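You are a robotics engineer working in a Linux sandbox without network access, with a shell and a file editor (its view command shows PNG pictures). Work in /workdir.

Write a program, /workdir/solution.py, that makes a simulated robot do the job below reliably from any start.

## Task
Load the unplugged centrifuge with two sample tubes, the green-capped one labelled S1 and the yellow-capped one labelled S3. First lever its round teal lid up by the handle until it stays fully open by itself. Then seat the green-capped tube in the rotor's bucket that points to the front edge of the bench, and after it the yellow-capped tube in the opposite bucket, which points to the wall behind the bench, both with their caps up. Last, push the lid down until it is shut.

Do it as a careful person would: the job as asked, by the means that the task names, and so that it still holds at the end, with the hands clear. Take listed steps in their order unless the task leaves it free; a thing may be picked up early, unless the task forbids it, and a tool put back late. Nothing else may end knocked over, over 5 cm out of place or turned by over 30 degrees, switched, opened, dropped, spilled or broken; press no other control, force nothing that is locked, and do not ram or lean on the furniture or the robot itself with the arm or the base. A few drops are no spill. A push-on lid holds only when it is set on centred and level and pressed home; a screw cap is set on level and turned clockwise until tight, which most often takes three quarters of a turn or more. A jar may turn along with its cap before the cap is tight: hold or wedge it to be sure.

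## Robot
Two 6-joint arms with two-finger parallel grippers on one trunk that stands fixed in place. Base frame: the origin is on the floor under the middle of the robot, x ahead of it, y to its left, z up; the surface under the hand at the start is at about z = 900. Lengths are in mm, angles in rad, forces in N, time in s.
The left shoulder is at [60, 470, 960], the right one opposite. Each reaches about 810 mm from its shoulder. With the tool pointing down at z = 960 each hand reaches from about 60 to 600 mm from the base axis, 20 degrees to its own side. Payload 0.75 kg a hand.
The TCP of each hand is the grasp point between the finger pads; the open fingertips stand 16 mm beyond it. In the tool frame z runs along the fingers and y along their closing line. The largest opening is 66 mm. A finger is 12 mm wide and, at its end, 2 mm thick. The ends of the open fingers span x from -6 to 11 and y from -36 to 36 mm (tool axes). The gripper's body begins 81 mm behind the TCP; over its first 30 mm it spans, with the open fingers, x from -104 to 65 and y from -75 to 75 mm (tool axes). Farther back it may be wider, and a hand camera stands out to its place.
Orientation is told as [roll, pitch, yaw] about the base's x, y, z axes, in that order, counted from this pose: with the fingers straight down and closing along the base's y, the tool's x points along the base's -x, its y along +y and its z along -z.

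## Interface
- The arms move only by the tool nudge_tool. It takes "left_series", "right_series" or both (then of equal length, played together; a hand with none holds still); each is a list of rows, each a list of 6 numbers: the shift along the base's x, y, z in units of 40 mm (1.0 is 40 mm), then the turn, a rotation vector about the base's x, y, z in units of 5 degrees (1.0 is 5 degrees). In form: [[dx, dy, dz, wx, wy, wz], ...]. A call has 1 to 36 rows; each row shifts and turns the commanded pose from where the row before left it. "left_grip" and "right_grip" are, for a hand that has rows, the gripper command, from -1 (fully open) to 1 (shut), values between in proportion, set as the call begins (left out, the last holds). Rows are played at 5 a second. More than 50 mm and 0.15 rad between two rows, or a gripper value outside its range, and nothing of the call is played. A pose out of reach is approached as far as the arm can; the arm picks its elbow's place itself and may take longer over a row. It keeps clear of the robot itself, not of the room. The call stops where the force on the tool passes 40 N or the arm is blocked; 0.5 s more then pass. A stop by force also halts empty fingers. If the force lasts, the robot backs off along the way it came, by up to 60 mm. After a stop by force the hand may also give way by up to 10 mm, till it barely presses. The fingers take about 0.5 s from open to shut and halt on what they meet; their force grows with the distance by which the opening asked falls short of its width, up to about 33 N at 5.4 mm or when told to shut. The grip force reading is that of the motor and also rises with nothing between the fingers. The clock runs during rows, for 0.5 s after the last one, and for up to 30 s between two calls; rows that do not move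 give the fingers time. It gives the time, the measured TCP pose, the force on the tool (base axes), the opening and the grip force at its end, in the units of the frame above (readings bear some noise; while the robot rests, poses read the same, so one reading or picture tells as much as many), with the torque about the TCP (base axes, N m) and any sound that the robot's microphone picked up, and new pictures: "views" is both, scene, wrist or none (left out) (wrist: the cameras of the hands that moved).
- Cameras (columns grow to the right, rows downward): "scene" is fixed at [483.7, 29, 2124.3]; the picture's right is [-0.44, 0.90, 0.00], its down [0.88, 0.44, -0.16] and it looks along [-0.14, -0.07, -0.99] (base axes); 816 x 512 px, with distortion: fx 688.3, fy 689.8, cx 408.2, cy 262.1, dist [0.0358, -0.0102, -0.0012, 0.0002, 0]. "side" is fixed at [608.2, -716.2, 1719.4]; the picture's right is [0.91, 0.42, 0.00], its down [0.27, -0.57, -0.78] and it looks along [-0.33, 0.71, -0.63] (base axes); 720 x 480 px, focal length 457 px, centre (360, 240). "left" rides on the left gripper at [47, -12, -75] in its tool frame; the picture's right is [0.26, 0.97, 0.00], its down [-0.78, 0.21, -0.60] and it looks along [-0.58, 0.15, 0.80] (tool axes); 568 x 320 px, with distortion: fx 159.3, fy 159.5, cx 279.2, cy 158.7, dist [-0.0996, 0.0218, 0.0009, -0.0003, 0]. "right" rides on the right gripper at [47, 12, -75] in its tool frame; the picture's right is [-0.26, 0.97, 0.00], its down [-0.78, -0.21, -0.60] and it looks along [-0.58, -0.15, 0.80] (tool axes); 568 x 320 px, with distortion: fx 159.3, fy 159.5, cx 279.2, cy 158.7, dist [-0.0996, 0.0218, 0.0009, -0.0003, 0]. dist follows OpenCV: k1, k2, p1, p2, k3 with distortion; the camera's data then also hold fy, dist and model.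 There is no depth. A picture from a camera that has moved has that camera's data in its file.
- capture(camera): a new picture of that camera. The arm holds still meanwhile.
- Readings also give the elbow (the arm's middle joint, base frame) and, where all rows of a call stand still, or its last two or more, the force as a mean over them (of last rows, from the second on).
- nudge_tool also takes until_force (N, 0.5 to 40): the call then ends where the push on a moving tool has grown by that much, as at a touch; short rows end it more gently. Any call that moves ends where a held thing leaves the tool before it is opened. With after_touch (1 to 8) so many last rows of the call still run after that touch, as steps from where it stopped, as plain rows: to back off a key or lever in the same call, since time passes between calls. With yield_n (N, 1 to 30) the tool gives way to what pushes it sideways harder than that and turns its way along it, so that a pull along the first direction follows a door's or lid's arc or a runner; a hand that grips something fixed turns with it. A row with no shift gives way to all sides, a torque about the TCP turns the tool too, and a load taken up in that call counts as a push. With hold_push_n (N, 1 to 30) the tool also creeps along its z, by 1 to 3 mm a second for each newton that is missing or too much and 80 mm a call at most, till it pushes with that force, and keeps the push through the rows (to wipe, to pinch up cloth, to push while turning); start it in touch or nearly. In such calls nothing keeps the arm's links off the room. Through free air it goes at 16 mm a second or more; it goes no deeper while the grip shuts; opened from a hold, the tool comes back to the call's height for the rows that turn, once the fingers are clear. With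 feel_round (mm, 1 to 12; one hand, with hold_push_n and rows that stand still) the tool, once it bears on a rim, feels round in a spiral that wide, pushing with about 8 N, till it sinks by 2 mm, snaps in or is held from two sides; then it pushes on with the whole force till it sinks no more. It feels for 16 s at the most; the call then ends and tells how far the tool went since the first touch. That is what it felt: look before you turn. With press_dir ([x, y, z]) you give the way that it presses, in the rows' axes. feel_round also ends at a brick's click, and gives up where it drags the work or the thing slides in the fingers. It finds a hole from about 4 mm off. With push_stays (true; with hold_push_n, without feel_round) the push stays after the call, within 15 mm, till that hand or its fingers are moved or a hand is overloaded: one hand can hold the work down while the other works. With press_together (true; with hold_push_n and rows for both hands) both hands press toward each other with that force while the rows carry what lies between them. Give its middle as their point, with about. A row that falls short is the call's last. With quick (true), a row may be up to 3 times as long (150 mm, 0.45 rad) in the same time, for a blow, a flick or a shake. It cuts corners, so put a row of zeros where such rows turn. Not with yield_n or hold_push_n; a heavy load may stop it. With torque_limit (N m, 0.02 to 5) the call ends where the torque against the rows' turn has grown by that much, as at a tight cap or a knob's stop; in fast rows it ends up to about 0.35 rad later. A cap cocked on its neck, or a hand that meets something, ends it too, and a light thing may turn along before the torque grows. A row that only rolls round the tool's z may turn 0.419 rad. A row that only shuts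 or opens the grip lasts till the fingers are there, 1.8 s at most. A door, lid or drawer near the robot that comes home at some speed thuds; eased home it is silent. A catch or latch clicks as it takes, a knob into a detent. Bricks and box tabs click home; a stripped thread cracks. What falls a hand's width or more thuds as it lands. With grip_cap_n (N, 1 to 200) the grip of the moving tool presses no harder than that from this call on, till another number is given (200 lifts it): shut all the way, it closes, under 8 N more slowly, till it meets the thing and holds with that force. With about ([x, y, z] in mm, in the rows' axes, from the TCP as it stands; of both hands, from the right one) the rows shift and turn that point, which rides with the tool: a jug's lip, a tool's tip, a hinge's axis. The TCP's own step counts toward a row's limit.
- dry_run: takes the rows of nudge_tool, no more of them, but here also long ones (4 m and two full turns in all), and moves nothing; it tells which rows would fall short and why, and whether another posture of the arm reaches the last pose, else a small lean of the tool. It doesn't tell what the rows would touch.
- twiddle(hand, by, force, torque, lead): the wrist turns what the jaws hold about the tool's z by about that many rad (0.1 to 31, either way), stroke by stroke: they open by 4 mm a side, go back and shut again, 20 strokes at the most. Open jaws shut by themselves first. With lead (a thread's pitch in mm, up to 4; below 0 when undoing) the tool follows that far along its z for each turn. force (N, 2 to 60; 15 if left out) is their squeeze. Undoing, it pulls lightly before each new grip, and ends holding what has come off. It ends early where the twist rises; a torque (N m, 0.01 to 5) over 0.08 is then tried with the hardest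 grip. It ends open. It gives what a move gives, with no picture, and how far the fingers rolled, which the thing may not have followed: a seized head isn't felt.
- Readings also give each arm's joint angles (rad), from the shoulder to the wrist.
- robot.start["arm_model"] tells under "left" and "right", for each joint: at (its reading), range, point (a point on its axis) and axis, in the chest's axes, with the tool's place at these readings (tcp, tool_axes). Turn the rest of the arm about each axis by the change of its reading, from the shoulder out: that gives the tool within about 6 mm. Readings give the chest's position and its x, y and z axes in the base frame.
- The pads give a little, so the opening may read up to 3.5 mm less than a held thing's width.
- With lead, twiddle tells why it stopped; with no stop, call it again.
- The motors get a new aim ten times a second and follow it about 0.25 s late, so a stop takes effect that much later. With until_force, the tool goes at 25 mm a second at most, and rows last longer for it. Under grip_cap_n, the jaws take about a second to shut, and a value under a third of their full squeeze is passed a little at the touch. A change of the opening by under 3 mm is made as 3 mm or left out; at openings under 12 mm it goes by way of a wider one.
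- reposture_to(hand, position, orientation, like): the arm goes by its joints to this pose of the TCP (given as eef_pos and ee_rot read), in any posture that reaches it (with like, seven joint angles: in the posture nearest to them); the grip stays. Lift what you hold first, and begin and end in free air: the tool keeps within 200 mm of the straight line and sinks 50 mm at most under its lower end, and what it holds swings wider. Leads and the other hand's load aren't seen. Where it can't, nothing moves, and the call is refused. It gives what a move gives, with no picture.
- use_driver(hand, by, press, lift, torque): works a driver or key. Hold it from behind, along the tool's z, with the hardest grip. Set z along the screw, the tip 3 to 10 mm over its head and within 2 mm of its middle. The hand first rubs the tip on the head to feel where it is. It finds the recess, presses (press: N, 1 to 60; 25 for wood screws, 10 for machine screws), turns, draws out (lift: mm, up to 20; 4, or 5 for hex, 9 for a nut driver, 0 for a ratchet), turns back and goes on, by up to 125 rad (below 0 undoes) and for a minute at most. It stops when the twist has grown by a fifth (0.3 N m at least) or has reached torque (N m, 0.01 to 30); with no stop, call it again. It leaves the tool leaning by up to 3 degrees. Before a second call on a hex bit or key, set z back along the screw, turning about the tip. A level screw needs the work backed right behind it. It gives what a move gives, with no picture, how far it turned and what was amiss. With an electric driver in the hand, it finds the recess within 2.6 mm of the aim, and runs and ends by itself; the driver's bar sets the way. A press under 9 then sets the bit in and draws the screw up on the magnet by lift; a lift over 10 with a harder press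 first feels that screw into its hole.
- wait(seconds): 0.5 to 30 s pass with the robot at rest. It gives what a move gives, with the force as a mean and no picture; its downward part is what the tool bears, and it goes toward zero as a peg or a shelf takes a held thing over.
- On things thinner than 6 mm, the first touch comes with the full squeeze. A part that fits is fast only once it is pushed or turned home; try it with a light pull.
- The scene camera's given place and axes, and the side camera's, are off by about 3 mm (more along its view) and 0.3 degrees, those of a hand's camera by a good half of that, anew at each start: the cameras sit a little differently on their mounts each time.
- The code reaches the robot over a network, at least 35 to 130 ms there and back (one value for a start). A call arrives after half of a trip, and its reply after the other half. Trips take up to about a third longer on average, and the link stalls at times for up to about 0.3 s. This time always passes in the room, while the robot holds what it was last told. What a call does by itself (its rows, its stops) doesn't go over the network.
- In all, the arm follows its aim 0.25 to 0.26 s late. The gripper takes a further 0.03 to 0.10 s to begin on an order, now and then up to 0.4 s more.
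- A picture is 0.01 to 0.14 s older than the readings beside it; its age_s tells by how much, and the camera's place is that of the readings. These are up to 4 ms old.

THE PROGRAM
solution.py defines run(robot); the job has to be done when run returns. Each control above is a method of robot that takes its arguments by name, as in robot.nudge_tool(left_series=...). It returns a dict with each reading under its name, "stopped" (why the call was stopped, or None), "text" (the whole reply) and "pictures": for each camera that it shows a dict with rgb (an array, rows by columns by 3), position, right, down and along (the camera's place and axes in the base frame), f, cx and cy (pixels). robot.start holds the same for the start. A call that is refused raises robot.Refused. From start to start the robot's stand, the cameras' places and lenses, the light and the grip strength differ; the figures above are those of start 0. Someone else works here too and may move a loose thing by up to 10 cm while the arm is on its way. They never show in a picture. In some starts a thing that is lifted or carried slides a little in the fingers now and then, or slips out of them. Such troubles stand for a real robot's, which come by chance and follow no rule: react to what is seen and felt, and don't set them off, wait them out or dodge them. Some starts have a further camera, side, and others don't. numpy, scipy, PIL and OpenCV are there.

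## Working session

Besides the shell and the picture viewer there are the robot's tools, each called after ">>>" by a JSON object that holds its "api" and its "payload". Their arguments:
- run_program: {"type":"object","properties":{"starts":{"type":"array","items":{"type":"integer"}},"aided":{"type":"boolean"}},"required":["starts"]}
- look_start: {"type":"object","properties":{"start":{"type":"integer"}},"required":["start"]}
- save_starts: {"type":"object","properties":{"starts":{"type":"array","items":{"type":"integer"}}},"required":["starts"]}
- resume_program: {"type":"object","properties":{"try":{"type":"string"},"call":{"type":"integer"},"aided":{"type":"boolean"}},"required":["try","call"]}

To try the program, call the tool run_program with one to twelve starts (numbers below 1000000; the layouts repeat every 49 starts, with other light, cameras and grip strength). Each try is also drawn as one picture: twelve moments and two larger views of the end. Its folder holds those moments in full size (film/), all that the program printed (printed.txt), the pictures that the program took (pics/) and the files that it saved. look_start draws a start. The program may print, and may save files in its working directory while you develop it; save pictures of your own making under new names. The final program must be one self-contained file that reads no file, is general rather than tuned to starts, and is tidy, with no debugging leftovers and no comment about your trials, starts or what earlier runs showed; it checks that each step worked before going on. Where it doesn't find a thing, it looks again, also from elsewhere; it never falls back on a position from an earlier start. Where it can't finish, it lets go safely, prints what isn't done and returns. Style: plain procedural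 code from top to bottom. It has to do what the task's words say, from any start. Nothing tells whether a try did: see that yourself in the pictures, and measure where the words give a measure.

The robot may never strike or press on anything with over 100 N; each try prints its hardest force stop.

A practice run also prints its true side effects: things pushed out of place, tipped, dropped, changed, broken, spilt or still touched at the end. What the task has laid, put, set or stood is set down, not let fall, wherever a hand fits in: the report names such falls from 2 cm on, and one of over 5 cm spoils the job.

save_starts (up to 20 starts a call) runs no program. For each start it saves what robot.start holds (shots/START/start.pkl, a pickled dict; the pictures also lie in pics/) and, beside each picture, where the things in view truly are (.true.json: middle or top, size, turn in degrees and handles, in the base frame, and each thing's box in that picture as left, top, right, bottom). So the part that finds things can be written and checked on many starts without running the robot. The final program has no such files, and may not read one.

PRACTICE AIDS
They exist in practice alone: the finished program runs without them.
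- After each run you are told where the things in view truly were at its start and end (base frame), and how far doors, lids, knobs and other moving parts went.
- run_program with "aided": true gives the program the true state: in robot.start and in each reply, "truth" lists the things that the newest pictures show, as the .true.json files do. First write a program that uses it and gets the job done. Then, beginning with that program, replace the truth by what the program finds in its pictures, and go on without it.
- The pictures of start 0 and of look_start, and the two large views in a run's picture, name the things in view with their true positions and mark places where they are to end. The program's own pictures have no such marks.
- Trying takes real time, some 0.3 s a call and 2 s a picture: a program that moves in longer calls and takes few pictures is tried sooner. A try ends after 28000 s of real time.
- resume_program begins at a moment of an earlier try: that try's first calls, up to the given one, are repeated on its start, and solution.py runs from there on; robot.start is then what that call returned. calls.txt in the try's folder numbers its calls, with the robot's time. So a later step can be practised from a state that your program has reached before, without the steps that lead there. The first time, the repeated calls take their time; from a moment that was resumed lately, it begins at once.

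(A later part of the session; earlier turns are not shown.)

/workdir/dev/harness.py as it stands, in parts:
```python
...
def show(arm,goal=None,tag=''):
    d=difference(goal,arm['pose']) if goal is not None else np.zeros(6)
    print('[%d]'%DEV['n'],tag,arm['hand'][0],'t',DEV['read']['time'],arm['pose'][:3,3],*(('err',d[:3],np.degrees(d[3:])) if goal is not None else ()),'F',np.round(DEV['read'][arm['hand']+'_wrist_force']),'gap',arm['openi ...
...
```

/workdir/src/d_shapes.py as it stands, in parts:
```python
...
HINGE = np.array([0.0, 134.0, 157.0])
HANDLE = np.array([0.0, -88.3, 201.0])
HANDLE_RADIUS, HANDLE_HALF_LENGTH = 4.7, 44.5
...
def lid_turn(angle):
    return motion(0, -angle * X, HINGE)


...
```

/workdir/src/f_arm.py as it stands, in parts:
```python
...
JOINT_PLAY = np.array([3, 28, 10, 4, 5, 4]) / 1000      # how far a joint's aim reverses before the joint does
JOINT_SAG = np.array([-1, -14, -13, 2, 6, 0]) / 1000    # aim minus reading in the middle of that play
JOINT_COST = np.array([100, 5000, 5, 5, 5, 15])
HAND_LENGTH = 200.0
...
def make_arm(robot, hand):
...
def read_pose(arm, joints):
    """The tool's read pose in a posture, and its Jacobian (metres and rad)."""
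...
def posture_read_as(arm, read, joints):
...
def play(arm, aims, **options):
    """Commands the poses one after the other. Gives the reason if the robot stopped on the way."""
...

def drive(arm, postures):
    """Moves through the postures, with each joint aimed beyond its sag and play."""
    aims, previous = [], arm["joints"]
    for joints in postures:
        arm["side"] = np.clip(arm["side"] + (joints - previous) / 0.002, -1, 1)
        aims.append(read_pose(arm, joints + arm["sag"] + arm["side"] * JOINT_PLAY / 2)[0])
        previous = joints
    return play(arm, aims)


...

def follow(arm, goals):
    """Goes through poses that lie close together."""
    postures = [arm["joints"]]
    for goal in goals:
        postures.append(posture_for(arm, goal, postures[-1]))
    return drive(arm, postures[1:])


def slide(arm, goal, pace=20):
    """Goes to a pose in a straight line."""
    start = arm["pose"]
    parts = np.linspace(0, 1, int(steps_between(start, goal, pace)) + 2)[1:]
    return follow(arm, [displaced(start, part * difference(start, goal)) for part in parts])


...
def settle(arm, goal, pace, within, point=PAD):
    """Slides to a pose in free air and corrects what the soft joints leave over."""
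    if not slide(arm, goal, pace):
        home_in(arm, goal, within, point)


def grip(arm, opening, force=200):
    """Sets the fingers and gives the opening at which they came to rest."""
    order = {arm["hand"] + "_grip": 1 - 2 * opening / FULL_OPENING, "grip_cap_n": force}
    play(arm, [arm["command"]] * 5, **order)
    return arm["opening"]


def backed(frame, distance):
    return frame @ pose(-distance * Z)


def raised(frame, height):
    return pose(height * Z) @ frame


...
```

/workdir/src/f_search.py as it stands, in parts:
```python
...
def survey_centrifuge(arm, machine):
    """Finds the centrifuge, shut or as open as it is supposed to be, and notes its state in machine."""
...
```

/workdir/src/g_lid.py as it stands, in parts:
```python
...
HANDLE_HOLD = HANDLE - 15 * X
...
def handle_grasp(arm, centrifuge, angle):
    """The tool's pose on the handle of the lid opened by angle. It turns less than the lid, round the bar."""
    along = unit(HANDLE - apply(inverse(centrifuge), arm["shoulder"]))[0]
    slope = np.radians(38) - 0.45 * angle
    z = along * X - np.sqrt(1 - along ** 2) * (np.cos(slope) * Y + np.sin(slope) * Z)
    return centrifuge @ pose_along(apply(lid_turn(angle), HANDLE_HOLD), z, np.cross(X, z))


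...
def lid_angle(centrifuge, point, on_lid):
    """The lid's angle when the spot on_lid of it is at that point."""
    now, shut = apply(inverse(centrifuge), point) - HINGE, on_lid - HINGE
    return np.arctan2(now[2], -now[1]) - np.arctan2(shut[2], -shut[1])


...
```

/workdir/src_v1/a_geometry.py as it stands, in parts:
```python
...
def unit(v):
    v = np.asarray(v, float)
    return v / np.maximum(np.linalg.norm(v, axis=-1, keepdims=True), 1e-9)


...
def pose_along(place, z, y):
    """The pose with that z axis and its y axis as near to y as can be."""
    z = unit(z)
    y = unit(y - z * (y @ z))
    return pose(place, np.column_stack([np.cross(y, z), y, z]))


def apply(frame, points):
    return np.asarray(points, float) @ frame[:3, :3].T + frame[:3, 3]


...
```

```bash
cd /workdir && cat src/a_geometry.py src/b_vision.py; cat build.py dev/harness.py dev/p6.py dev/full.py
```

```text
import cv2
import numpy as np
from scipy.spatial.transform import Rotation

X, Y, Z = np.eye(3)


# ---------------------------------------------------------------- geometry

def unit(v):
    v = np.asarray(v, float)
    return v / np.maximum(np.linalg.norm(v, axis=-1, keepdims=True), 1e-9)


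def length(v):
    return float(np.linalg.norm(v))


def turn(vector):
    return cv2.Rodrigues(np.array(vector, float))[0]


def turn_vector(matrix):
    return Rotation.from_matrix(matrix).as_rotvec()


def turn_between(a, b):
    """The rotation vector of the shortest turn from direction a to direction b."""
    axis = np.cross(a, b)
    return unit(axis) * np.arctan2(length(axis), a @ b)


def pose(place, axes=np.eye(3)):
    result = np.eye(4)
    result[:3, :3], result[:3, 3] = axes, place
    return result


def pose_along(place, z, y):
    """The pose with that z axis and its y axis as near to y as can be."""
    z = unit(z)
    y = unit(y - z * (y @ z))
    return pose(place, np.column_stack([np.cross(y, z), y, z]))


def apply(frame, points):
    return np.asarray(points, float) @ frame[:3, :3].T + frame[:3, 3]


def inverse(frame):
    return pose(-frame[:3, :3].T @ frame[:3, 3], frame[:3, :3].T)


def motion(shift, rotation, pivot):
    """The rigid motion that turns about pivot and then shifts."""
    axes = turn(rotation)
    return pose(pivot - axes @ pivot + shift, axes)


def heading(angle):
    return np.array([np.cos(angle), np.sin(angle), 0.0])


def bearing(v):
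    return float(np.arctan2(v[1], v[0]))


def wrapped(angle, period=2 * np.pi):
    return (angle + period / 2) % period - period / 2


# ---------------------------------------------------------------- cameras

def make_view(picture):
    """A picture with its lens, its pose and an empty mask of hidden pixels."""
    axes = np.column_stack([picture["right"], picture["down"], picture["along"]])
    rgb = np.asarray(picture["rgb"], np.float32)
    return {"rgb": rgb,
            "pose": pose(picture["position"], Rotation.from_matrix(axes).as_matrix()),
            "focal": np.array([picture["f"], picture.get("fy", picture["f"])]),
            "centre": np.array([picture["cx"], picture["cy"]]),
            "dist": np.array(picture.get("dist", np.zeros(5)), float),
            "hidden": np.zeros(rgb.shape[:2], np.uint8)}


def scene_view(robot):
    return make_view(robot.capture(camera="scene")["pictures"]["scene"])


def moved_view(view, change):
    return dict(view, pose=change @ view["pose"])


def seen_from(frame, view):
    """The view in the coordinates of a thing that has that pose."""
    return moved_view(view, inverse(frame))


def eye(view):
    return view["pose"][:3, 3]


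def project(view, points):
    """Pixels of the points, and which of them lie in front of the lens."""
    local = apply(inverse(view["pose"]), np.atleast_2d(points))
    off_axis = np.hypot(local[:, 0], local[:, 1])
    depth = np.maximum(local[:, 2], np.maximum(off_axis / 2.6, 1e-3))
    x, y = local[:, 0] / depth, local[:, 1] / depth
    k1, k2, p1, p2, k3 = view["dist"]
    r2 = x * x + y * y
    gain = 1 + r2 * (k1 + r2 * (k2 + r2 * k3))
    bent = np.column_stack([x * gain + 2 * p1 * x * y + p2 * (r2 + 2 * x * x),
                            y * gain + p1 * (r2 + 2 * y * y) + 2 * p2 * x * y])
    return bent * view["focal"] + view["centre"], local[:, 2] >= depth


def rays(view, pixels):
    bent = (np.asarray(pixels, float).reshape(-1, 1, 2) - view["centre"]) / view["focal"]
    flat = cv2.undistortPointsIter(bent, np.eye(3), view["dist"], None, None, (3, 40, 1e-8)).reshape(-1, 2)
    return unit(np.column_stack([flat, np.ones(len(flat))])) @ view["pose"][:3, :3].T


def at_height(view, pixels, height):
    ways = rays(view, pixels)
    return eye(view) + ways * ((height - eye(view)[2]) / np.minimum(ways[:, 2], -1e-3))[:, None]


def sample(image, pixels, mode=cv2.INTER_LINEAR):
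    """The image at a two-dimensional array of pixels."""
    return cv2.remap(image, pixels.astype(np.float32), None, mode, borderMode=cv2.BORDER_REPLICATE)


def in_sight(view, pixels):
    """Which of a two-dimensional array of pixels are in the picture and not hidden."""
    rows, columns = view["hidden"].shape
    inside = (pixels.min(axis=-1) > 2) & (pixels[..., 0] < columns - 3) & (pixels[..., 1] < rows - 3)
    return inside & (sample(view["hidden"], pixels, cv2.INTER_NEAREST) == 0)


def hiding(view, solids, margin=3):
    """The view with the pixels hidden that convex solids (arrays of corners) cover."""
    hidden = view["hidden"].copy()
    for corners in solids:
        chords = np.linspace(corners[:, None], corners[None, :], 4).reshape(-1, 3)
        pixels, ahead = project(view, chords)
        if ahead.sum() > 2:
            hull = cv2.convexHull(np.round(pixels[ahead]).astype(np.int32))
            cv2.fillConvexPoly(hidden, hull, 1)
            cv2.polylines(hidden, [hull], True, 1, 2 * margin + 1)
    return dict(view, hidden=hidden)


# ---------------------------------------------------------------- fitting outlines to pictures
# An outline is an array with a row for each edge point: its place, its tangent, the way to the edge's outer
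# side, the colour step from inner to outer side (ANY where it is not known) and its weight (0 where unseen).

EDGE_NOISE = 0.7
ANY = np.zeros(3)
LIGHTER = unit([1, 1, 1])
REDDER = unit([1, -0.35, -0.65])
LESS = {"green": unit([0.8, -1, 0.2]), "yellow": unit([-0.45, -0.55, 1])}


def edge_points(places, tangent, outward, step, weight=1.0):
    edges = np.empty((len(places), 13))
    edges[:, :3], edges[:, 3:6], edges[:, 6:9], edges[:, 9:12], edges[:, 12] = places, tangent, outward, step, weight
    return edges


def circle_edges(centre, radius, count, step, weight=1.0):
    """A circle about an axis along z."""
    angles = (np.arange(count) + 0.5) * 2 * np.pi / count
    outward = np.column_stack([np.cos(angles), np.sin(angles), np.zeros(count)])
    return edge_points(centre + radius * outward, np.cross(Z, outward), outward, step, weight)


def rod_edges(start, end, radius, viewer, count, step, weight=1.0):
    """The two sides of a cylinder as they are seen from viewer."""
    start, end = np.asarray(start, float), np.asarray(end, float)
    axis = unit(end - start)
    toward = viewer - start - axis * ((viewer - start) @ axis)
    near = min(radius / max(length(toward), 1e-6), 1.0)
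    sides = [near * unit(toward) + sign * np.sqrt(1 - near ** 2) * np.cross(axis, unit(toward)) for sign in (1, -1)]
    return np.vstack([edge_points(np.linspace(start, end, count) + radius * side, axis, side, step,
                                  weight * (near < 0.9)) for side in sides])


def lathe_edges(profile, viewer, count, step):
    """The outline, seen from viewer, of a convex solid turned about z. Its profile lists (radius, height) upward."""
    corners = np.vstack([[0, profile[0][1]], profile, [0, profile[-1][1]]])
    normals = unit(np.diff(corners, axis=0))[:, ::-1] * [1, -1]
    rings = []
    for (radius, height), below, above in zip(profile, normals, normals[1:]):
        ring = circle_edges(height * Z, radius, count, step)
        faces = [ring[:, 6:9] * normal[0] + Z * normal[1] for normal in (below, above)]
        seen = [np.sum((viewer - ring[:, :3]) * face, axis=1) > 0 for face in faces]
        ring[:, 6:9], ring[:, 12] = faces[0] + faces[1], seen[0] != seen[1]
        rings.append(ring)
    return np.vstack(rings)


def traced(view, edges):
    """Pixels, outward normals and weights of an outline in a view."""
    pixels, ahead = project(view, edges[:, :3])
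    along = unit(project(view, edges[:, :3] + 0.05 * edges[:, 3:6])[0] - pixels)
    normals = np.column_stack([along[:, 1], -along[:, 0]])
    outward = project(view, edges[:, :3] + 0.05 * edges[:, 6:9])[0] - pixels
    normals[np.sum(normals * outward, axis=1) < 0] *= -1
    return pixels, normals, edges[:, 12] * ahead


def contrast(image, pixels, normals, steps, reach):
    """The relative colour step across each edge point (first axis) at several pixels (second axis)."""
    outer = sample(image, pixels + reach * normals[:, None])
    inner = sample(image, pixels - reach * normals[:, None])
    change = (outer - inner) / (0.5 * (outer + inner) + 40)
    expected = np.einsum("nmc,nc->nm", change, steps)
    return np.where(steps.any(axis=1)[:, None], expected, np.linalg.norm(change, axis=-1))


def linearised(outlines, values, spread):
    """For each view: itself, the traced outline, its colour steps and its pixels' change per spread."""
    base = outlines(values)
    varied = [outlines(values + 0.01 * spread * axis) for axis in np.eye(len(values))]
    result = []
    for index, (view, edges) in enumerate(base):
        pixels, normals, weights = traced(view, edges)
        slopes = np.stack([project(v[index][0], v[index][1][:, :3])[0] - pixels for v in varied], axis=-1) / 0.01
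        keep = weights > 0
        if keep.any():
            result.append((view, pixels[keep], normals[keep], weights[keep], edges[keep, 9:12], slopes[keep]))
    return result


def search_outlines(outlines, spread, values, first_blur, rng):
    """A coarse random search round the values for those at which the outlines lie on edges."""
    size, middle = len(spread), values / spread
    trials = middle + rng.normal(size=(2500, size)) * rng.uniform(0.3, 1.3, (2500, 1))
    for blur in np.geomspace(first_blur, 0.8, 5):
        score = -0.5 * np.sum(trials ** 2, axis=1)
        for view, pixels, normals, weights, steps, slopes in linearised(outlines, middle * spread, spread):
            tried = pixels[:, None] + np.swapaxes(slopes @ (trials - middle).T, 1, 2)
            found = contrast(cv2.GaussianBlur(view["rgb"], (0, 0), blur), tried, normals, steps, blur + 0.3)
            score += 0.5 * weights @ np.where(in_sight(view, tried), found / (np.abs(found) + 0.12), 0.2)
        best = trials[np.argsort(-score)[:30]]
        middle = best[0]
        jitter = rng.multivariate_normal(np.zeros(size), np.atleast_2d(np.cov(best.T)) + 1e-4 * np.eye(size), 1200)
        trials = np.vstack([best, best[rng.integers(30, size=1200)] + jitter * rng.uniform(0.1, 0.7, (1200, 1))])
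    return middle * spread


def nearest_edges(view, pixels, normals, steps, reach):
    """For each point, the offset along its normal to the best edge, and how clear that edge is (0 to 1)."""
    offsets = np.arange(-reach - 0.5, reach + 0.75, 0.5)
    tried = pixels[:, None] + offsets[:, None] * normals[:, None]
    colours = sample(view["rgb"], tried + 0.8 * normals[:, None], cv2.INTER_CUBIC)
    behind = sample(view["rgb"], tried - 0.8 * normals[:, None], cv2.INTER_CUBIC)
    change = (colours - behind) / (colours.mean(axis=1, keepdims=True) + 40)
    found = np.where(steps.any(axis=1)[:, None], np.einsum("nmc,nc->nm", change, steps),
                     np.linalg.norm(change, axis=-1))
    before, here, after = found[:, :-2], found[:, 1:-1], found[:, 2:]
    peaks = (here >= before) & (here > after) & (here > 0.03) & in_sight(view, tried)[:, 1:-1]
    clearness = peaks * here ** 2 / (here ** 2 + 0.08 ** 2)
    liking = clearness * np.abs(here) ** 0.3 * np.exp(-0.5 * (offsets[1:-1] / reach) ** 2)
    pick = np.arange(len(pixels)), np.argmax(liking, axis=1)
    bend = np.minimum(before[pick] - 2 * here[pick] + after[pick], -1e-6)
    fraction = np.clip(0.5 * (before[pick] - after[pick]) / bend, -0.5, 0.5)
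    return offsets[1:-1][pick[1]] + 0.5 * fraction, clearness[pick]


def refine_outlines(outlines, spread, values):
    """Robust least squares on the edges near the outlines, with the spread as a prior about zero."""
    size = len(spread)
    for reach, scale in ((3, 1.5), (2.5, 1.0), (2, 0.7), (1.5, 0.5), (1.5, 0.5)):
        slopes, offsets, weights, expected = [np.zeros((0, size))], [[]], [[]], 0.0
        for view, pixels, normals, weight, steps, slope in linearised(outlines, values, spread):
            offset, clearness = nearest_edges(view, pixels, normals, steps, reach)
            weight = weight * in_sight(view, pixels[None])[0]
            expected += weight.sum()
            slopes.append(np.einsum("nc,ncd->nd", normals, slope))
            offsets.append(offset)
            weights.append(weight * clearness)
        slopes, offsets, weights = np.vstack(slopes), np.concatenate(offsets), np.concatenate(weights)
        step = np.zeros(size)
        for _ in range(4):
            trust = weights / (1 + ((offsets - slopes @ step) / (2 * scale)) ** 2) ** 2
            information = (slopes.T * trust) @ slopes / EDGE_NOISE ** 2 + np.eye(size)
            step = np.linalg.solve(information, (slopes.T * trust) @ offsets / EDGE_NOISE ** 2 - values / spread)
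        values = values + step * spread
    return {"values": values, "covariance": np.linalg.inv(information) * np.outer(spread, spread),
            "support": trust.sum(), "share": trust.sum() / max(expected, 1.0),
            "score": trust.sum() - 0.25 * expected - np.sum((values / spread) ** 2)}


def fit_outlines(outlines, spread, searches=2):
    """The values for which outlines(values), a list of (view, outline), best matches the pictures."""
    spread = np.asarray(spread, float)
    rng = np.random.default_rng(1)
    best = refine_outlines(outlines, spread, np.zeros(len(spread)))
    for search in range(searches):
        guess = search_outlines(outlines, spread, best["values"] * (search % 3 == 2), 2.0 + 1.5 * (search % 2), rng)
        best = max(best, refine_outlines(outlines, spread, guess), key=lambda fit: fit["score"])
    return best


def match(view, edges):
    """How much of an outline has a clear edge close by."""
    pixels, normals, weights = traced(view, edges)
    offsets, clearness = nearest_edges(view, pixels, normals, edges[:, 9:12], 2.5)
    return weights @ (clearness / (1 + (offsets / 2) ** 2))
import sys,glob,pickle
s=''.join(open(f).read()+'\n' for f in sorted(glob.glob('/workdir/src/*.py'))).rstrip('\n')+'\n'
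if len(sys.argv)>1:
    s+=open('/workdir/dev/harness.py').read()+'AM0='+repr(pickle.load(open('/workdir/shots/0/start.pkl','rb'))['arm_model'])+'\n'
    for a in sys.argv[1:]: s+=('STATE='+repr(open(a,'rb').read())+'\n') if a.endswith('.pkl') else open(f'/workdir/dev/{a}.py').read()
else: s=''.join(l for l in s.splitlines(True) if not l.lstrip().startswith('DBG'))
open('/workdir/solution.py','w').write(s); compile(s,'s','exec')

# ======== development harness
import pickle, time, traceback
np.set_printoptions(precision=1,suppress=True,linewidth=200)
VERB=True;LOG=[];DEV={'truth':{}, 'n':0}
class Spy:
    def __init__(s,r):
        s.r=r;s.start=dict(r.start)
        if 'arm_model' not in s.start: s.start['arm_model']=AM0
        s.note('start',{},s.start)
    def note(s,name,kw,rep):
        for t in rep.get('truth',[]) or []: DEV['truth'].setdefault(t['name'],[])
        if rep.get('truth'):
            for n in set(t['name'] for t in rep['truth']): DEV['truth'][n]=[t for t in rep['truth'] if t['name']==n]
        DEV['last']=rep
        if 'left_eef_pos' in rep: DEV['read']=rep
        LOG.append((DEV['n'],name,kw,{k:v for k,v in rep.items() if k!='pictures'}))
        snd=[l for l in rep['text'].split('\n') if 'sound' in l or 'hear' in l or 'microph' in l]
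        if rep.get('stopped') or snd: print('  [%d] t=%s'%(DEV['n'],rep.get('time')),rep.get('stopped') or '',snd or '')
    def __getattr__(s,name):
        f=getattr(s.r,name)
        if name=='Refused' or not callable(f): return f
        def g(**kw):
            rep=f(**kw);DEV['n']+=1;s.note(name,kw,rep);return rep
        return g
def truth(n): return DEV['truth'].get(n,[])
def show(arm,goal=None,tag=''):
    d=difference(goal,arm['pose']) if goal is not None else np.zeros(6)
    print('[%d]'%DEV['n'],tag,arm['hand'][0],'t',DEV['read']['time'],arm['pose'][:3,3],*(('err',d[:3],np.degrees(d[3:])) if goal is not None else ()),'F',np.round(DEV['read'][arm['hand']+'_wrist_force']),'gap',arm['opening'],'q',np.round(arm['joints'],2).tolist())
DBG=show
def checkpoint(name,**kw):
    st={k:({a:b for a,b in v.items() if a!='robot'} if isinstance(v,dict) else v) for k,v in kw.items()}
    pickle.dump(st,open('state_%s.pkl'%name,'wb'));print('CHECKPOINT',name,DEV['n'])
def restored(robot):
    st=pickle.loads(STATE)
    for v in st.values():
        if isinstance(v,dict) and 'hand' in v: v['robot']=robot
    return st
_believe=believe
def believe(arm,tool):
    d=difference(arm['pose'],tool);_believe(arm,tool)
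    if VERB: print('    believe',arm['hand'][0],d[:3],np.degrees(d[3:]),'offsets',np.degrees(arm['offsets']),arm['error'][:3])
if 'run' in globals(): main=run
def run(robot):
    t=time.time()
    try: main(Spy(robot))
    except Exception: print(traceback.format_exc())
    pickle.dump(LOG,open('log.pkl','wb'))
    print('real',round(time.time()-t),'calls',DEV['n'])
    print('\n'*3000)
_fit=fit_outlines
def fit_outlines(outlines,spread,searches=2):
    f=_fit(outlines,spread,searches)
    if searches and DEV['n']:
        ims={}
        for view,edges in outlines(f['values']):
            k=id(view['rgb']);s=2
            if k not in ims:
                im=view['rgb'][:,:,::-1].copy();im[view['hidden']>0]=im[view['hidden']>0]*0.85+(25,0,0)
                ims[k]=cv2.resize(im.clip(0,255).astype('uint8'),None,fx=s,fy=s,interpolation=cv2.INTER_CUBIC)
            px,n,w=traced(view,edges);ok=(w>0)&in_sight(view,px[None])[0]
            for u in (px[ok]+.5)*s-.5: cv2.circle(ims[k],tuple(np.round(u*16).astype(int).tolist()),10,(0,0,255),-1,cv2.LINE_AA,4)
        DEV['k']=DEV.get('k',0)+1
        for i,im in enumerate(ims.values()):
            cv2.putText(im,'%d share %.2f sup %.0f'%(DEV['n'],f['share'],f['support']),(420,400),0,0.6,(0,255,255),1)
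            cv2.imwrite('fit_%03d_%03d_%d.jpg'%(DEV['n'],DEV['k'],i),im,[1,92])
        if VERB: print('    fit[%d] share %.2f sup %.0f'%(DEV['n'],f['share'],f['support']),f['values']/spread)
    return f
def tr(tag=''):
    print('   TRUTH',tag,[(t['centre'],t['tilt']) for t in truth('tube cap') if t['centre'][2]>945],[t['centre'] for t in truth('sample tube') if t['centre'][2]>945],[(t['centre'],t['now']) for t in truth('centrifuge rotor')])
def gripped(arm,view,outline,tube,hold,share):
    d=inverse(arm['hold'])@hold;pv=apply(inverse(arm['hold']),PAD)
    print('    hold[%d] %s share %.2f slid'%(DEV['n'],arm['hand'][0],share),apply(d,pv)-pv,np.degrees(turn_vector(d[:3,:3])),'cap',hold[:3,3],'tilt %.1f'%np.degrees(np.arctan2(-hold[0,2],-hold[2,2])))
    v,edges=outline(seen_from(hold,view),tube['colour']);im=cv2.resize(view['rgb'][:,:,::-1].clip(0,255).astype('uint8'),None,fx=2,fy=2,interpolation=cv2.INTER_CUBIC)
    px,n,w=traced(v,edges);ok=(w>0)&in_sight(v,px[None])[0];DEV['k']=DEV.get('k',0)+1
    for u in (px[ok]+.5)*2-.5: cv2.circle(im,tuple(np.round(u*16).astype(int).tolist()),10,(0,0,255),-1,cv2.LINE_AA,4)
    cv2.imwrite('fit_%03d_%03d_0.jpg'%(DEV['n'],DEV['k']),im,[1,92])
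VERB=False
def main(robot):
    L=make_arm(robot,'left');M={};survey_centrifuge(L,M)
    G=raised(upright(M,-1,10)@inverse(cap_hold(.66)),90);swing(L,G);foot=apply(cap_hold(.66),-61.5*Z)
    q0=posture_read_as(L,L['command'],L['joints']);J=read_pose(L,q0)[1];S=1000*J[:3]+np.cross(J[3:].T,L['pose'][:3,:3]@foot).T
    dq=np.linalg.lstsq(np.vstack([S,30*J[3:],np.diag(JOINT_COST)]),np.r_[-Z,np.zeros(9)],rcond=None)[0]
    p0=apply(L['read'],foot)
    for rep in range(4):
        out=[]
        for d in(6,12,14,16,18,24,24,24,12,0):
            play(L,[read_pose(L,q0+dq*d)[0]]);out.append(apply(L['read'],foot)-p0+d*Z)
        print('rep',rep);print(np.array(out).T)
    grasp_handle(L,M);L['sag']=JOINT_SAG.copy()
    for a in np.arange(0,.6,.06):
        follow(L,[handle_grasp(L,M['body'],a+b) for b in(.02,.04,.06)]);la=lid_angle(M['body'],L['pose'][:3,3],HANDLE)
        show(L,handle_grasp(L,M['body'],la),'aim %.1f lid %.1f str %d'%(np.degrees(a+.06),np.degrees(la),stretch(L,L['pose'])))
```

```bash
cd /workdir && cat x35.py; echo ------; cat x36.py; echo ------; cat ins.py; echo -----; cat dv.py; cat pr.sh; cat dev/full.py; ls dev
```

```text
from dv import *
for d in sorted(glob.glob('runs/021_*')+glob.glob('runs/019_*')):
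    R=Replay(os.path.basename(d));out=[]
    for e in R.log[7:16]:
        if e[1]=='nudge_tool' and (e[3]['left_finger_gap']<33): 
            out.append((np.round(e[3]['left_wrist_force']).astype(int).tolist()))
            if e[3]['left_finger_gap']<30: print(d[5:],out,e[3]['left_finger_gap'],'moved by grip',np.array(e[3]['left_eef_pos'])-p);break
            p=np.array(e[3]['left_eef_pos'])
------
from col import *
arm=ARM['left']
def hg(c,angle,s0,rate=.45,depth=0,hx=-15):
    along = unit(HANDLE - apply(inverse(c), arm["shoulder"]))[0]
    slope = np.radians(s0)-rate*angle
    z = along * X - np.sqrt(1 - along ** 2) * (np.cos(slope) * Y + np.sin(slope) * Z)
    return backed(c @ pose_along(apply(lid_turn(angle), HANDLE+hx*X), z, np.cross(X, z)),depth)
def top(P):
    r=np.hypot(P[:,0],P[:,1]);return P[:,2]-np.where(r<119,np.interp(r,[0,20,40,100,118],[176,176,174,168,163]),100)
if __name__=='__main__':
  for k,C in LAY.items():
    c=pose(C+900*Z)
    for s0,d in((38,0),(38,6),(44,0),(44,6),(50,6),(56,6)):
        G=hg(c,0,s0,depth=d);P=HP['left',40];h=top(apply(inverse(c)@G,P));i=h.argmin()
        print(k,s0,d,'clear %.0f'%h[i],P[i],'stretch %.0f'%stretch(arm,G),posture_for(arm,G).round(2).tolist())
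------
import re,glob,sys,numpy as np
for f in sorted(glob.glob(f'runs/{sys.argv[1]}_*/printed.txt')):
    out=[]
    for l in open(f):
        m=re.match(r'\[(\d+)\] (line|push) \[([^\]]*)\]',l)
        if m:
            v=np.array(m[3].split(),float);out.append('.' if m[2]=='line' else '%.0f'%v[2] if v[2]<-4 else '<%.1f,%.1f,%.1f>'%tuple(v))
        m=re.match(r'\s+hold\[(\d+)\] (.) share (\S+) slid \[([^\]]*)\] \[([^\]]*)\]',l)
        if m:
            v=np.array(m[4].split(),float);r=np.array(m[5].split(),float)
            if float(m[3])<.45 or np.linalg.norm(v)>2.5 or np.linalg.norm(r)>4: out.append('HOLD%s@%s(%s %.1fmm %.0fd)'%(m[2],m[1],m[3],np.linalg.norm(v),r[1]))
        if 'CHECKPOINT' in l: out.append('|'+l.split()[1][0].upper())
        if 'miss' in l: out.append('m')
        if 'taken back' in l: out.append('BACK')
        if 'seated ' in l and 'Done' not in l: out.append('S%.1f'%float(l.split()[1]))
        if 'stopped' in l: out.append('!'+re.search(r'\[(\d+)\]',l)[1]+('' if 'force' in l else l[l.index('stopped'):][:90]))
        if 'Not done' in l or 'Error' in l or 'Stopped' in l: out.append(l.strip())
    print(f.split('/')[1][9:],' '.join(out).replace('. .','..').replace('m m','mm'))
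-----
import glob,os,sys,json,pickle,time

for f in sorted(glob.glob('/workdir/src/*.py')): exec(compile(open(f).read(),f,'exec'))
from mont import mont
from cam import loadpic,load,centre,STARTS
def draw(view,edges,s=2,im=None,col=(0,0,255)):
    if im is None:
        im=view['rgb'][:,:,::-1].copy(); im[view['hidden']>0]=im[view['hidden']>0]*0.8+(40,0,0)
        im=cv2.resize(im.clip(0,255).astype('uint8'),None,fx=s,fy=s,interpolation=cv2.INTER_CUBIC)
    px,n,w=traced(view,edges); ok=(w>0)&in_sight(view,px[None])[0]
    for u in (px[ok]+.5)*s-.5: cv2.circle(im,tuple(np.round(u*16).astype(int)),12,col,-1,cv2.LINE_AA,4)
    return im
class Replay:
    def __init__(s,run):
        s.d=f'/workdir/runs/{run}/';s.log=pickle.load(open(s.d+'log.pkl','rb'))
        s.start=dict(s.log[0][3]);s.start['pictures']={c:loadpic(s.d+f'pics/000_{c}.png') for c in('left','right','scene')}
        s.n=0
    def file(s,n,cam): return sorted(glob.glob(s.d+f'pics/*_{cam}.png'))[s.pics(cam).index(n)]
    def capture(s,camera): return {'pictures':{camera:loadpic(s.file(s.n,camera))}}
    def pics(s,cam): return [0]+[e[0] for e in s.log if e[1]=='capture' and e[2]['camera']==cam]
    def look(s,arm,n):
        s.n=n
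        for e in s.log:
            if e[0]<n and 'left_eef_pos' in e[3]: rep=e[3]
        take_reading(arm,rep);return look(arm)
#!/bin/bash
grep . /workdir/runs/$1/printed.txt | tr -s ' ' | tr -d ',' | cut -c1-${2:-170}

full.py
harness.py
lib0.py
p1.py
p2.py
p3.py
p4.py
p5.py
p6.py
t1.py
t2.py
t3.py
t4.py
t5.py
t6.py
```

```bash
cd /workdir && ./pr.sh 021_start24 170 | head -60; sed -n 1,60p src_v1/g_lid.py
```

```text
 fit[1] share 0.51 sup 81 [-0.1 -0.9 0.1]
 fit[1] share 0.51 sup 81 [-0. -0. 0.]
 fit[4] share 0.54 sup 58 [-1.1 0.5 1. 0.5 -0.5 0.6]
 believe l [-13.9 -5.2 11.4] [ 0.7 -2.7 -1.2] offsets [ 1.4 -0.7 -0.4 -1.4 0.1 -0.9] [-3.5 1. 0.7]
 fit[6] share 0.52 sup 53 [-0.1 0.3 -1.1 -0.4 -0.5 0.1]
 believe l [-0.2 0.8 -3.4] [-0.1 -0.1 0.1] offsets [ 1.4 -0.6 -0.1 -1.5 -0. -0.7] [-3.9 1.5 -0.1]
 [13] t=29.0 stopped in row 13 (left hand): the force on the tool passed its limit at 40 N (the readings are from after the stop); the commanded pose is now the measured 
[13] aim 1.5 lid 1.5 l t 29.0 [ 517.2 -30.1 1106.8] F [-9. 11. -8.] gap 9.8 q [0.83 0.56 0.97 -0.13 0.56 1.36]
 [14] t=32.4 stopped in row 14 (left hand): the force on the tool passed its limit at 40 N (the readings are from after the stop); the commanded pose is now the measured 
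[14] aim 1.6 lid 1.6 l t 32.4 [ 517.1 -30.3 1107.2] F [-10. 12. -8.] gap 9.8 q [0.82 0.56 0.97 -0.06 0.56 1.31]
 [15] t=35.7 stopped in row 14 (left hand): the force on the tool passed its limit at 40 N (the readings are from after the stop); the commanded pose is now the measured 
[15] aim 2.2 lid 2.2 l t 35.7 [ 517.4 -29.8 1109.6] F [-12. 14. -10.] gap 9.8 q [0.82 0.55 0.97 -0.07 0.56 1.31]
 [16] t=38.8 stopped in row 13 (left hand): the force on the tool passed its limit at 40 N (the readings are from after the stop); the commanded pose is now the measured 
[16] aim 2.7 lid 2.7 l t 38.8 [ 517.8 -29.2 1111.6] F [-11. 13. -9.] gap 9.8 q [0.82 0.55 0.96 -0.08 0.56 1.32]
 [17] t=42.0 stopped in row 14 (left hand): the force on the tool passed its limit at 40 N (the readings are from after the stop); the commanded pose is now the measured 
[17] aim 3.0 lid 3.0 l t 42.0 [ 518. -28.9 1112.7] F [-12. 13. -8.] gap 9.8 q [0.81 0.55 0.97 -0.06 0.55 1.31]
 [18] t=45.2 stopped in row 14 (left hand): the force on the tool passed its limit at 40 N (the readings are from after the stop); the commanded pose is now the measured 
[18] aim 3.6 lid 3.6 l t 45.2 [ 518. -28.4 1115.1] F [-11. 13. -9.] gap 9.8 q [0.81 0.55 0.97 -0.06 0.56 1.31]
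 [19] t=48.2 stopped in row 13 (left hand): the force on the tool passed its limit at 40 N (the readings are from after the stop); the commanded pose is now the measured 
[19] aim 4.2 lid 4.2 l t 48.2 [ 518.1 -27.5 1117.3] F [-10. 11. -7.] gap 9.8 q [0.81 0.54 0.97 -0.07 0.55 1.31]
 [20] t=51.2 stopped in row 12 (left hand): the force on the tool passed its limit at 40 N (the readings are from after the stop); the commanded pose is now the measured 
[20] aim 4.8 lid 4.8 l t 51.2 [ 518.3 -26.9 1119.4] F [-14. 15. -10.] gap 9.8 q [0.81 0.54 0.97 -0.06 0.55 1.31]
 [21] t=54.3 stopped in row 13 (left hand): the force on the tool passed its limit at 40 N (the readings are from after the stop); the commanded pose is now the measured 
[21] aim 5.6 lid 5.6 l t 54.3 [ 518.6 -26. 1122.5] F [-4. 3. -4.] gap 9.8 q [0.81 0.54 0.97 -0.06 0.55 1.31]
 [22] t=57.4 stopped in row 13 (left hand): the force on the tool passed its limit at 40 N (the readings are from after the stop); the commanded pose is now the measured 
[22] aim 6.0 lid 6.0 l t 57.4 [ 518.8 -25.6 1123.8] F [-5. 6. -4.] gap 9.8 q [0.81 0.53 0.97 -0.05 0.55 1.3]
 [23] t=60.1 stopped in row 11 (left hand): the force on the tool passed its limit at 40 N (the readings are from after the stop); the commanded pose is now the measured 
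[23] aim 6.7 lid 6.7 l t 60.1 [ 518.8 -24.6 1126.6] F [-4. 6. -4.] gap 9.8 q [0.81 0.53 0.97 -0.06 0.55 1.3]
 [24] t=62.6 stopped in row 10 (left hand): the force on the tool passed its limit at 40 N (the readings are from after the stop); the commanded pose is now the measured 
[24] aim 7.3 lid 7.3 l t 62.6 [ 518.8 -23.9 1128.9] F [-3. 5. -4.] gap 9.8 q [0.81 0.53 0.97 -0.07 0.55 1.31]
 [25] t=65.2 stopped in row 10 (left hand): the force on the tool passed its limit at 40 N (the readings are from after the stop); the commanded pose is now the measured 
[25] aim 7.8 lid 7.8 l t 65.2 [ 518.8 -23.1 1130.5] F [-4. 6. -4.] gap 9.8 q [0.81 0.52 0.97 -0.06 0.55 1.3]
 [26] t=67.7 stopped in row 10 (left hand): the force on the tool passed its limit at 40 N (the readings are from after the stop); the commanded pose is now the measured 
[26] aim 8.1 lid 8.1 l t 67.7 [ 518.9 -23. 1131.9] F [-5. 6. -4.] gap 9.8 q [0.81 0.52 0.97 -0.06 0.54 1.3]
 [27] t=70.2 stopped in row 10 (left hand): the force on the tool passed its limit at 40 N (the readings are from after the stop); the commanded pose is now the measured 
[27] aim 8.8 lid 8.8 l t 70.2 [ 518.9 -22. 1134.4] F [-6. 7. -5.] gap 9.8 q [0.81 0.52 0.97 -0.06 0.55 1.31]
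 [28] t=72.6 stopped in row 10 (left hand): the force on the tool passed its limit at 40 N (the readings are from after the stop); the commanded pose is now the measured 
[28] aim 9.8 lid 9.8 l t 72.6 [ 518.8 -20.8 1138.2] F [-3. 3. -2.] gap 9.8 q [0.8 0.51 0.97 -0.04 0.54 1.29]
 fit[33] share 0.52 sup 84 [ 0. -0. 0.1 -0.2 -0. ]
 fit[36] share 0.47 sup 55 [ 0.1 0.1 0.3 0.2 -0. 0.2]
 believe l [0.5 0.6 1.8] [ 0.3 -0.5 0.1] offsets [ 1.4 -0.6 -0.2 -2. -0.1 -0.8] [-4. 1.5 0.1]
 fit[39] share 0.52 sup 51 [ 0.2 -0.1 -0.8 -0.4 0.3 0.2]
 believe l [ 0.6 -0.1 -2.3] [-0.2 0.5 0.3] offsets [ 1.3 -0.5 -0.1 -1.8 -0. -0.4] [-3.8 1.3 -0.1]
 [44] t=98.8 stopped in row 9 (left hand): the force on the tool passed its limit at 40 N (the readings are from after the stop); the commanded pose is now the measured o
[44] aim 11.8 lid 11.8 l t 98.8 [ 519.7 -19.4 1146.4] F [-6. 8. -6.] gap 7.8 q [0.8 0.51 0.96 -0.05 0.54 1.3]
 [45] t=100.6 stopped in row 7 (left hand): the force on the tool passed its limit at 40 N (the readings are from after the stop); the commanded pose is now the measured 
[45] aim 13.6 lid 13.6 l t 100.6 [ 519.4 -16.8 1152.7] F [-10. 12. -9.] gap 7.8 q [0.8 0.49 0.97 -0.05 0.54 1.31]
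 [46] t=102.9 stopped in row 9 (left hand): the force on the tool passed its limit at 40 N (the readings are from after the stop); the commanded pose is now the measured 
[46] aim 17.3 lid 17.3 l t 102.9 [ 519.1 -10.2 1166.1] F [-10. 10. -9.] gap 7.8 q [0.79 0.47 0.98 -0.0 0.53 1.28]
 [47] t=104.5 stopped in row 6 (left hand): the force on the tool passed its limit at 40 N (the readings are from after the stop); the commanded pose is now the measured 
[47] aim 18.2 lid 18.2 l t 104.5 [ 518.9 -8.2 1169.4] F [-11. 12. -12.] gap 7.8 q [0.78 0.46 0.98 0.01 0.53 1.27]
 [48] t=106.3 stopped in row 6 (left hand): the force on the tool passed its limit at 40 N (the readings are from after the stop); the commanded pose is now the measured 
[48] aim 19.9 lid 19.9 l t 106.3 [ 519.1 -5.2 1175.3] F [-4. 5. -5.] gap 7.8 q [0.78 0.45 0.99 0.03 0.52 1.26]
 [49] t=107.6 stopped in row 4 (left hand): the force on the tool passed its limit at 40 N (the readings are from after the stop); the commanded pose is now the measured 
[49] aim 20.1 lid 20.1 l t 107.6 [ 519.1 -4.4 1175.9] F [-4. 4. -5.] gap 7.5 q [0.78 0.45 0.99 0.02 0.52 1.26]
 [50] t=109.3 stopped in row 6 (left hand): the force on the tool passed its limit at 40 N (the readings are from after the stop); the commanded pose is now the measured 
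[50] aim 22.1 lid 22.1 l t 109.3 [ 518.8 -0.8 1182.7] F [ 0. 1. -0.] gap 7.5 q [0.77 0.44 0.99 0.03 0.53 1.27]
 [51] t=110.9 stopped in row 4 (left hand): the force on the tool passed its limit at 40 N (the readings are from after the stop); the commanded pose is now the measured 
[51] aim 22.2 lid 22.2 l t 110.9 [ 518.9 -0.4 1182.9] F [-2. 2. -3.] gap 7.5 q [0.77 0.43 1.0 0.03 0.51 1.26]
 [52] t=112.3 stopped in row 5 (left hand): the force on the tool passed its limit at 40 N (the readings are from after the stop); the commanded pose is now the measured 

# ---------------------------------------------------------------- the lid

LID_FULLY_OPEN = np.radians(100)
HANDLE_HOLD = HANDLE - 15 * X
PUSH_SPOT = np.array([-10.0, -50.0, 173.0])


def handle_grasp(arm, centrifuge, angle):
    """The tool's pose on the handle of the lid opened by angle. It turns less than the lid, round the bar."""
    along = unit(HANDLE - apply(inverse(centrifuge), arm["shoulder"]))[0]
    slope = np.radians(38 - np.interp(np.degrees(angle), [0, 5, 25, 45, 100], [0, 0, 20, 34, 45]))
    z = along * X - np.sqrt(1 - along ** 2) * (np.cos(slope) * Y + np.sin(slope) * Z)
    return centrifuge @ pose_along(apply(lid_turn(angle), HANDLE_HOLD), z, np.cross(X, z))


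def lid_push(arm, centrifuge, angle):
    """The tool's pose with its fingertips on the outside of the lid opened by angle."""
    spot = apply(centrifuge @ lid_turn(angle), PUSH_SPOT)
    part = np.clip(angle / LID_FULLY_OPEN, 0, 1)
    toward = (1 - 0.55 * part) * unit(apply(centrifuge, PUSH_SPOT) - arm["shoulder"]) - 0.55 * part * centrifuge[:3, 1]
    return backed(leaning(spot, bearing(toward), np.radians(50 + 40 * part)), 17)


def lid_angle(centrifuge, point, on_lid):
    """The lid's angle when the spot on_lid of it is at that point."""
    now, shut = apply(inverse(centrifuge), point) - HINGE, on_lid - HINGE
    return np.arctan2(now[2], -now[1]) - np.arctan2(shut[2], -shut[1])


def grasp_handle(arm, machine):
    grasp, lid = handle_grasp(arm, machine["body"], machine["lid"]), machine["body"] @ lid_turn(machine["lid"])
    grip(arm, FULL_OPENING)
    for height in (25, 60):
        swing(arm, raised(backed(grasp, 100), height))
        if locate_hand(arm, look(arm), lid_outline, lid):
            break
    else:
        return False
    settle(arm, raised(backed(grasp, 45), 10), 20, 4)
    if not locate_hand(arm, look(arm), lid_outline, lid):
        return False
    grip(arm, 32)
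    settle(arm, grasp, 10, 2.5)
    return grip(arm, 0, 25) > HANDLE_RADIUS


def lever_lid(arm, machine):
    """Leads the handle along its arc until the lid is fully open or the handle is lost."""
    body, aim, arm["sag"] = machine["body"], machine["lid"], JOINT_SAG.copy()
    for _ in range(12):
        lack = LID_FULLY_OPEN - machine["lid"]
        if lack < np.radians(0.7) or arm["opening"] < HANDLE_RADIUS or aim > LID_FULLY_OPEN + np.radians(5):
            break
        step = min(lack - 0.08, 0.6) if lack > 0.14 else min(lack, 0.05)
        angles = np.linspace(aim, aim + step, int(step / 0.02) + 2)[1:]
        stopped = follow(arm, [handle_grasp(arm, body, angle) for angle in angles])
        machine["lid"] = lid_angle(body, arm["pose"][:3, 3], HANDLE)
        aim = machine["lid"] if stopped else angles[-1]
        if machine["lid"] > np.radians(85):
```

```bash
cd /workdir && python - <<'E'
import re
p='src/f_arm.py';s=open(p).read()
s=s.replace('''JOINT_COST = np''','''JOINT_STIFFNESS = np.array([50, 200, 230, 15, 40, 15])    # N m for each rad by which a joint trails its aim
JOINT_COST = np''')
s=s.replace('''def drive(arm, postures):
    """Moves through the postures, with each joint aimed beyond its sag and play."""
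    aims, previous = [], arm["joints"]
    for joints in postures:
        arm["side"] = np.clip(arm["side"] + (joints - previous) / 0.002, -1, 1)
        aims.append(read_pose(arm, joints + arm["sag"] + arm["side"] * JOINT_PLAY / 2)[0])
''','''def drive(arm, postures, forces=0):
    """Moves through the postures, each joint aimed beyond its sag and play, and so that the tool exerts the forces."""
    aims, previous = [], arm["joints"]
    for joints, force in zip(postures, np.broadcast_to(forces, (len(postures), 3))):
        arm["side"] = np.clip(arm["side"] + (joints - previous) / 0.002, -1, 1)
        strain = force @ read_pose(arm, joints)[1][:3] / JOINT_STIFFNESS
        aims.append(read_pose(arm, joints + arm["sag"] + arm["side"] * JOINT_PLAY / 2 + strain)[0])
''')
s=s.replace('''def follow(arm, goals):''','''def follow(arm, goals, forces=0):''').replace('return drive(arm, postures[1:])','return drive(arm, postures[1:], forces)')
open(p,'w').write(s)
p='src/g_lid.py';s=open(p).read()
s=s.replace('''    slope = np.radians(38) - 0.45 * angle
''','''    slope = np.radians(np.interp(np.degrees(angle), *HANDLE_SLOPES))
''').replace('''    return centrifuge @ pose_along(apply(lid_turn(angle), HANDLE_HOLD), z, np.cross(X, z))
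''','''    return backed(centrifuge @ pose_along(apply(lid_turn(angle), HANDLE_HOLD), z, np.cross(X, z)), HANDLE_DEPTH)
''').replace('''PUSH_SPOT = np''','''HANDLE_DEPTH = 6.0    # how far beyond the TCP the fingers hold the bar
HANDLE_SLOPES = ([0, 5, 25, 45, 100], [46, 46, 24, 8, -7])    # the tool's slope at some angles of the lid, in degrees
PUSH_SPOT = np''',1)
s=s.replace('''    grip(arm, 32)
    settle(arm, grasp, 10, 2.5)
    return grip(arm, 0, 25) > HANDLE_RADIUS
''','''    grip(arm, 28)
    settle(arm, raised(grasp, 2), 10, 2.5)
    grip(arm, 0, 25)
    return has_handle(arm)
''').replace('''def grasp_handle(''','''def has_handle(arm):
    return HANDLE_RADIUS < arm["opening"] < 3 * HANDLE_RADIUS


def grasp_handle(''')
open(p,'w').write(s)
E
cat > dev/p7.py <<'E'
VERB=False
def main(robot):
    global HANDLE_SLOPES
    L=make_arm(robot,'left');M={};survey_centrifuge(L,M);B=M['body']
    print('grasp',grasp_handle(L,M));show(L,handle_grasp(L,B,0),'held');L['sag']=JOINT_SAG.copy()
    def la(): return lid_angle(B,apply(L['pose'],HANDLE_DEPTH*Z),HANDLE)
    def tang(a): return (B@lid_turn(a))[:3,:3]@unit(np.cross(HANDLE-HINGE,X))
    def go(a0,a1,f,tag):
        A=np.linspace(a0,a1,int(abs(a1-a0)/.02)+2)[1:]
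        st=follow(L,[handle_grasp(L,B,a) for a in A],[f(a)*tang(a) for a in A])
        F=np.array(DEV['read']['left_wrist_force']);a=la();t=tang(a)
        print(tag,'aim %.1f lid %.1f'%(np.degrees(a1),np.degrees(a)),'Ft %.0f Fr %.0f Fx %.0f'%(F@t,F@np.cross(t,B[:3,0]),F@B[:3,0]),'lag',np.round(1000*(posture_read_as(L,L['command'],L['joints'])-L['joints']-JOINT_SAG)).astype(int).tolist(),'gap',L['opening'],'STOP' if st else '')
        return st
    for push in(10,16,5):
        a=la()
        for b in(.06,.14,.3,.6,.9,1.2) if push==10 else (.06,.14,.3,.6):
            a=la() if go(a,b,lambda x:push*np.cos(x),'push %d'%push) else b
        go(la(),.1,lambda x:0,'down');go(.1,-.02,lambda x:-3,'down')
    slide(L,L['pose']);grip(L,32);slide(L,backed(L['pose'],70))
E
python build.py p7
```

```text
(no output)
```

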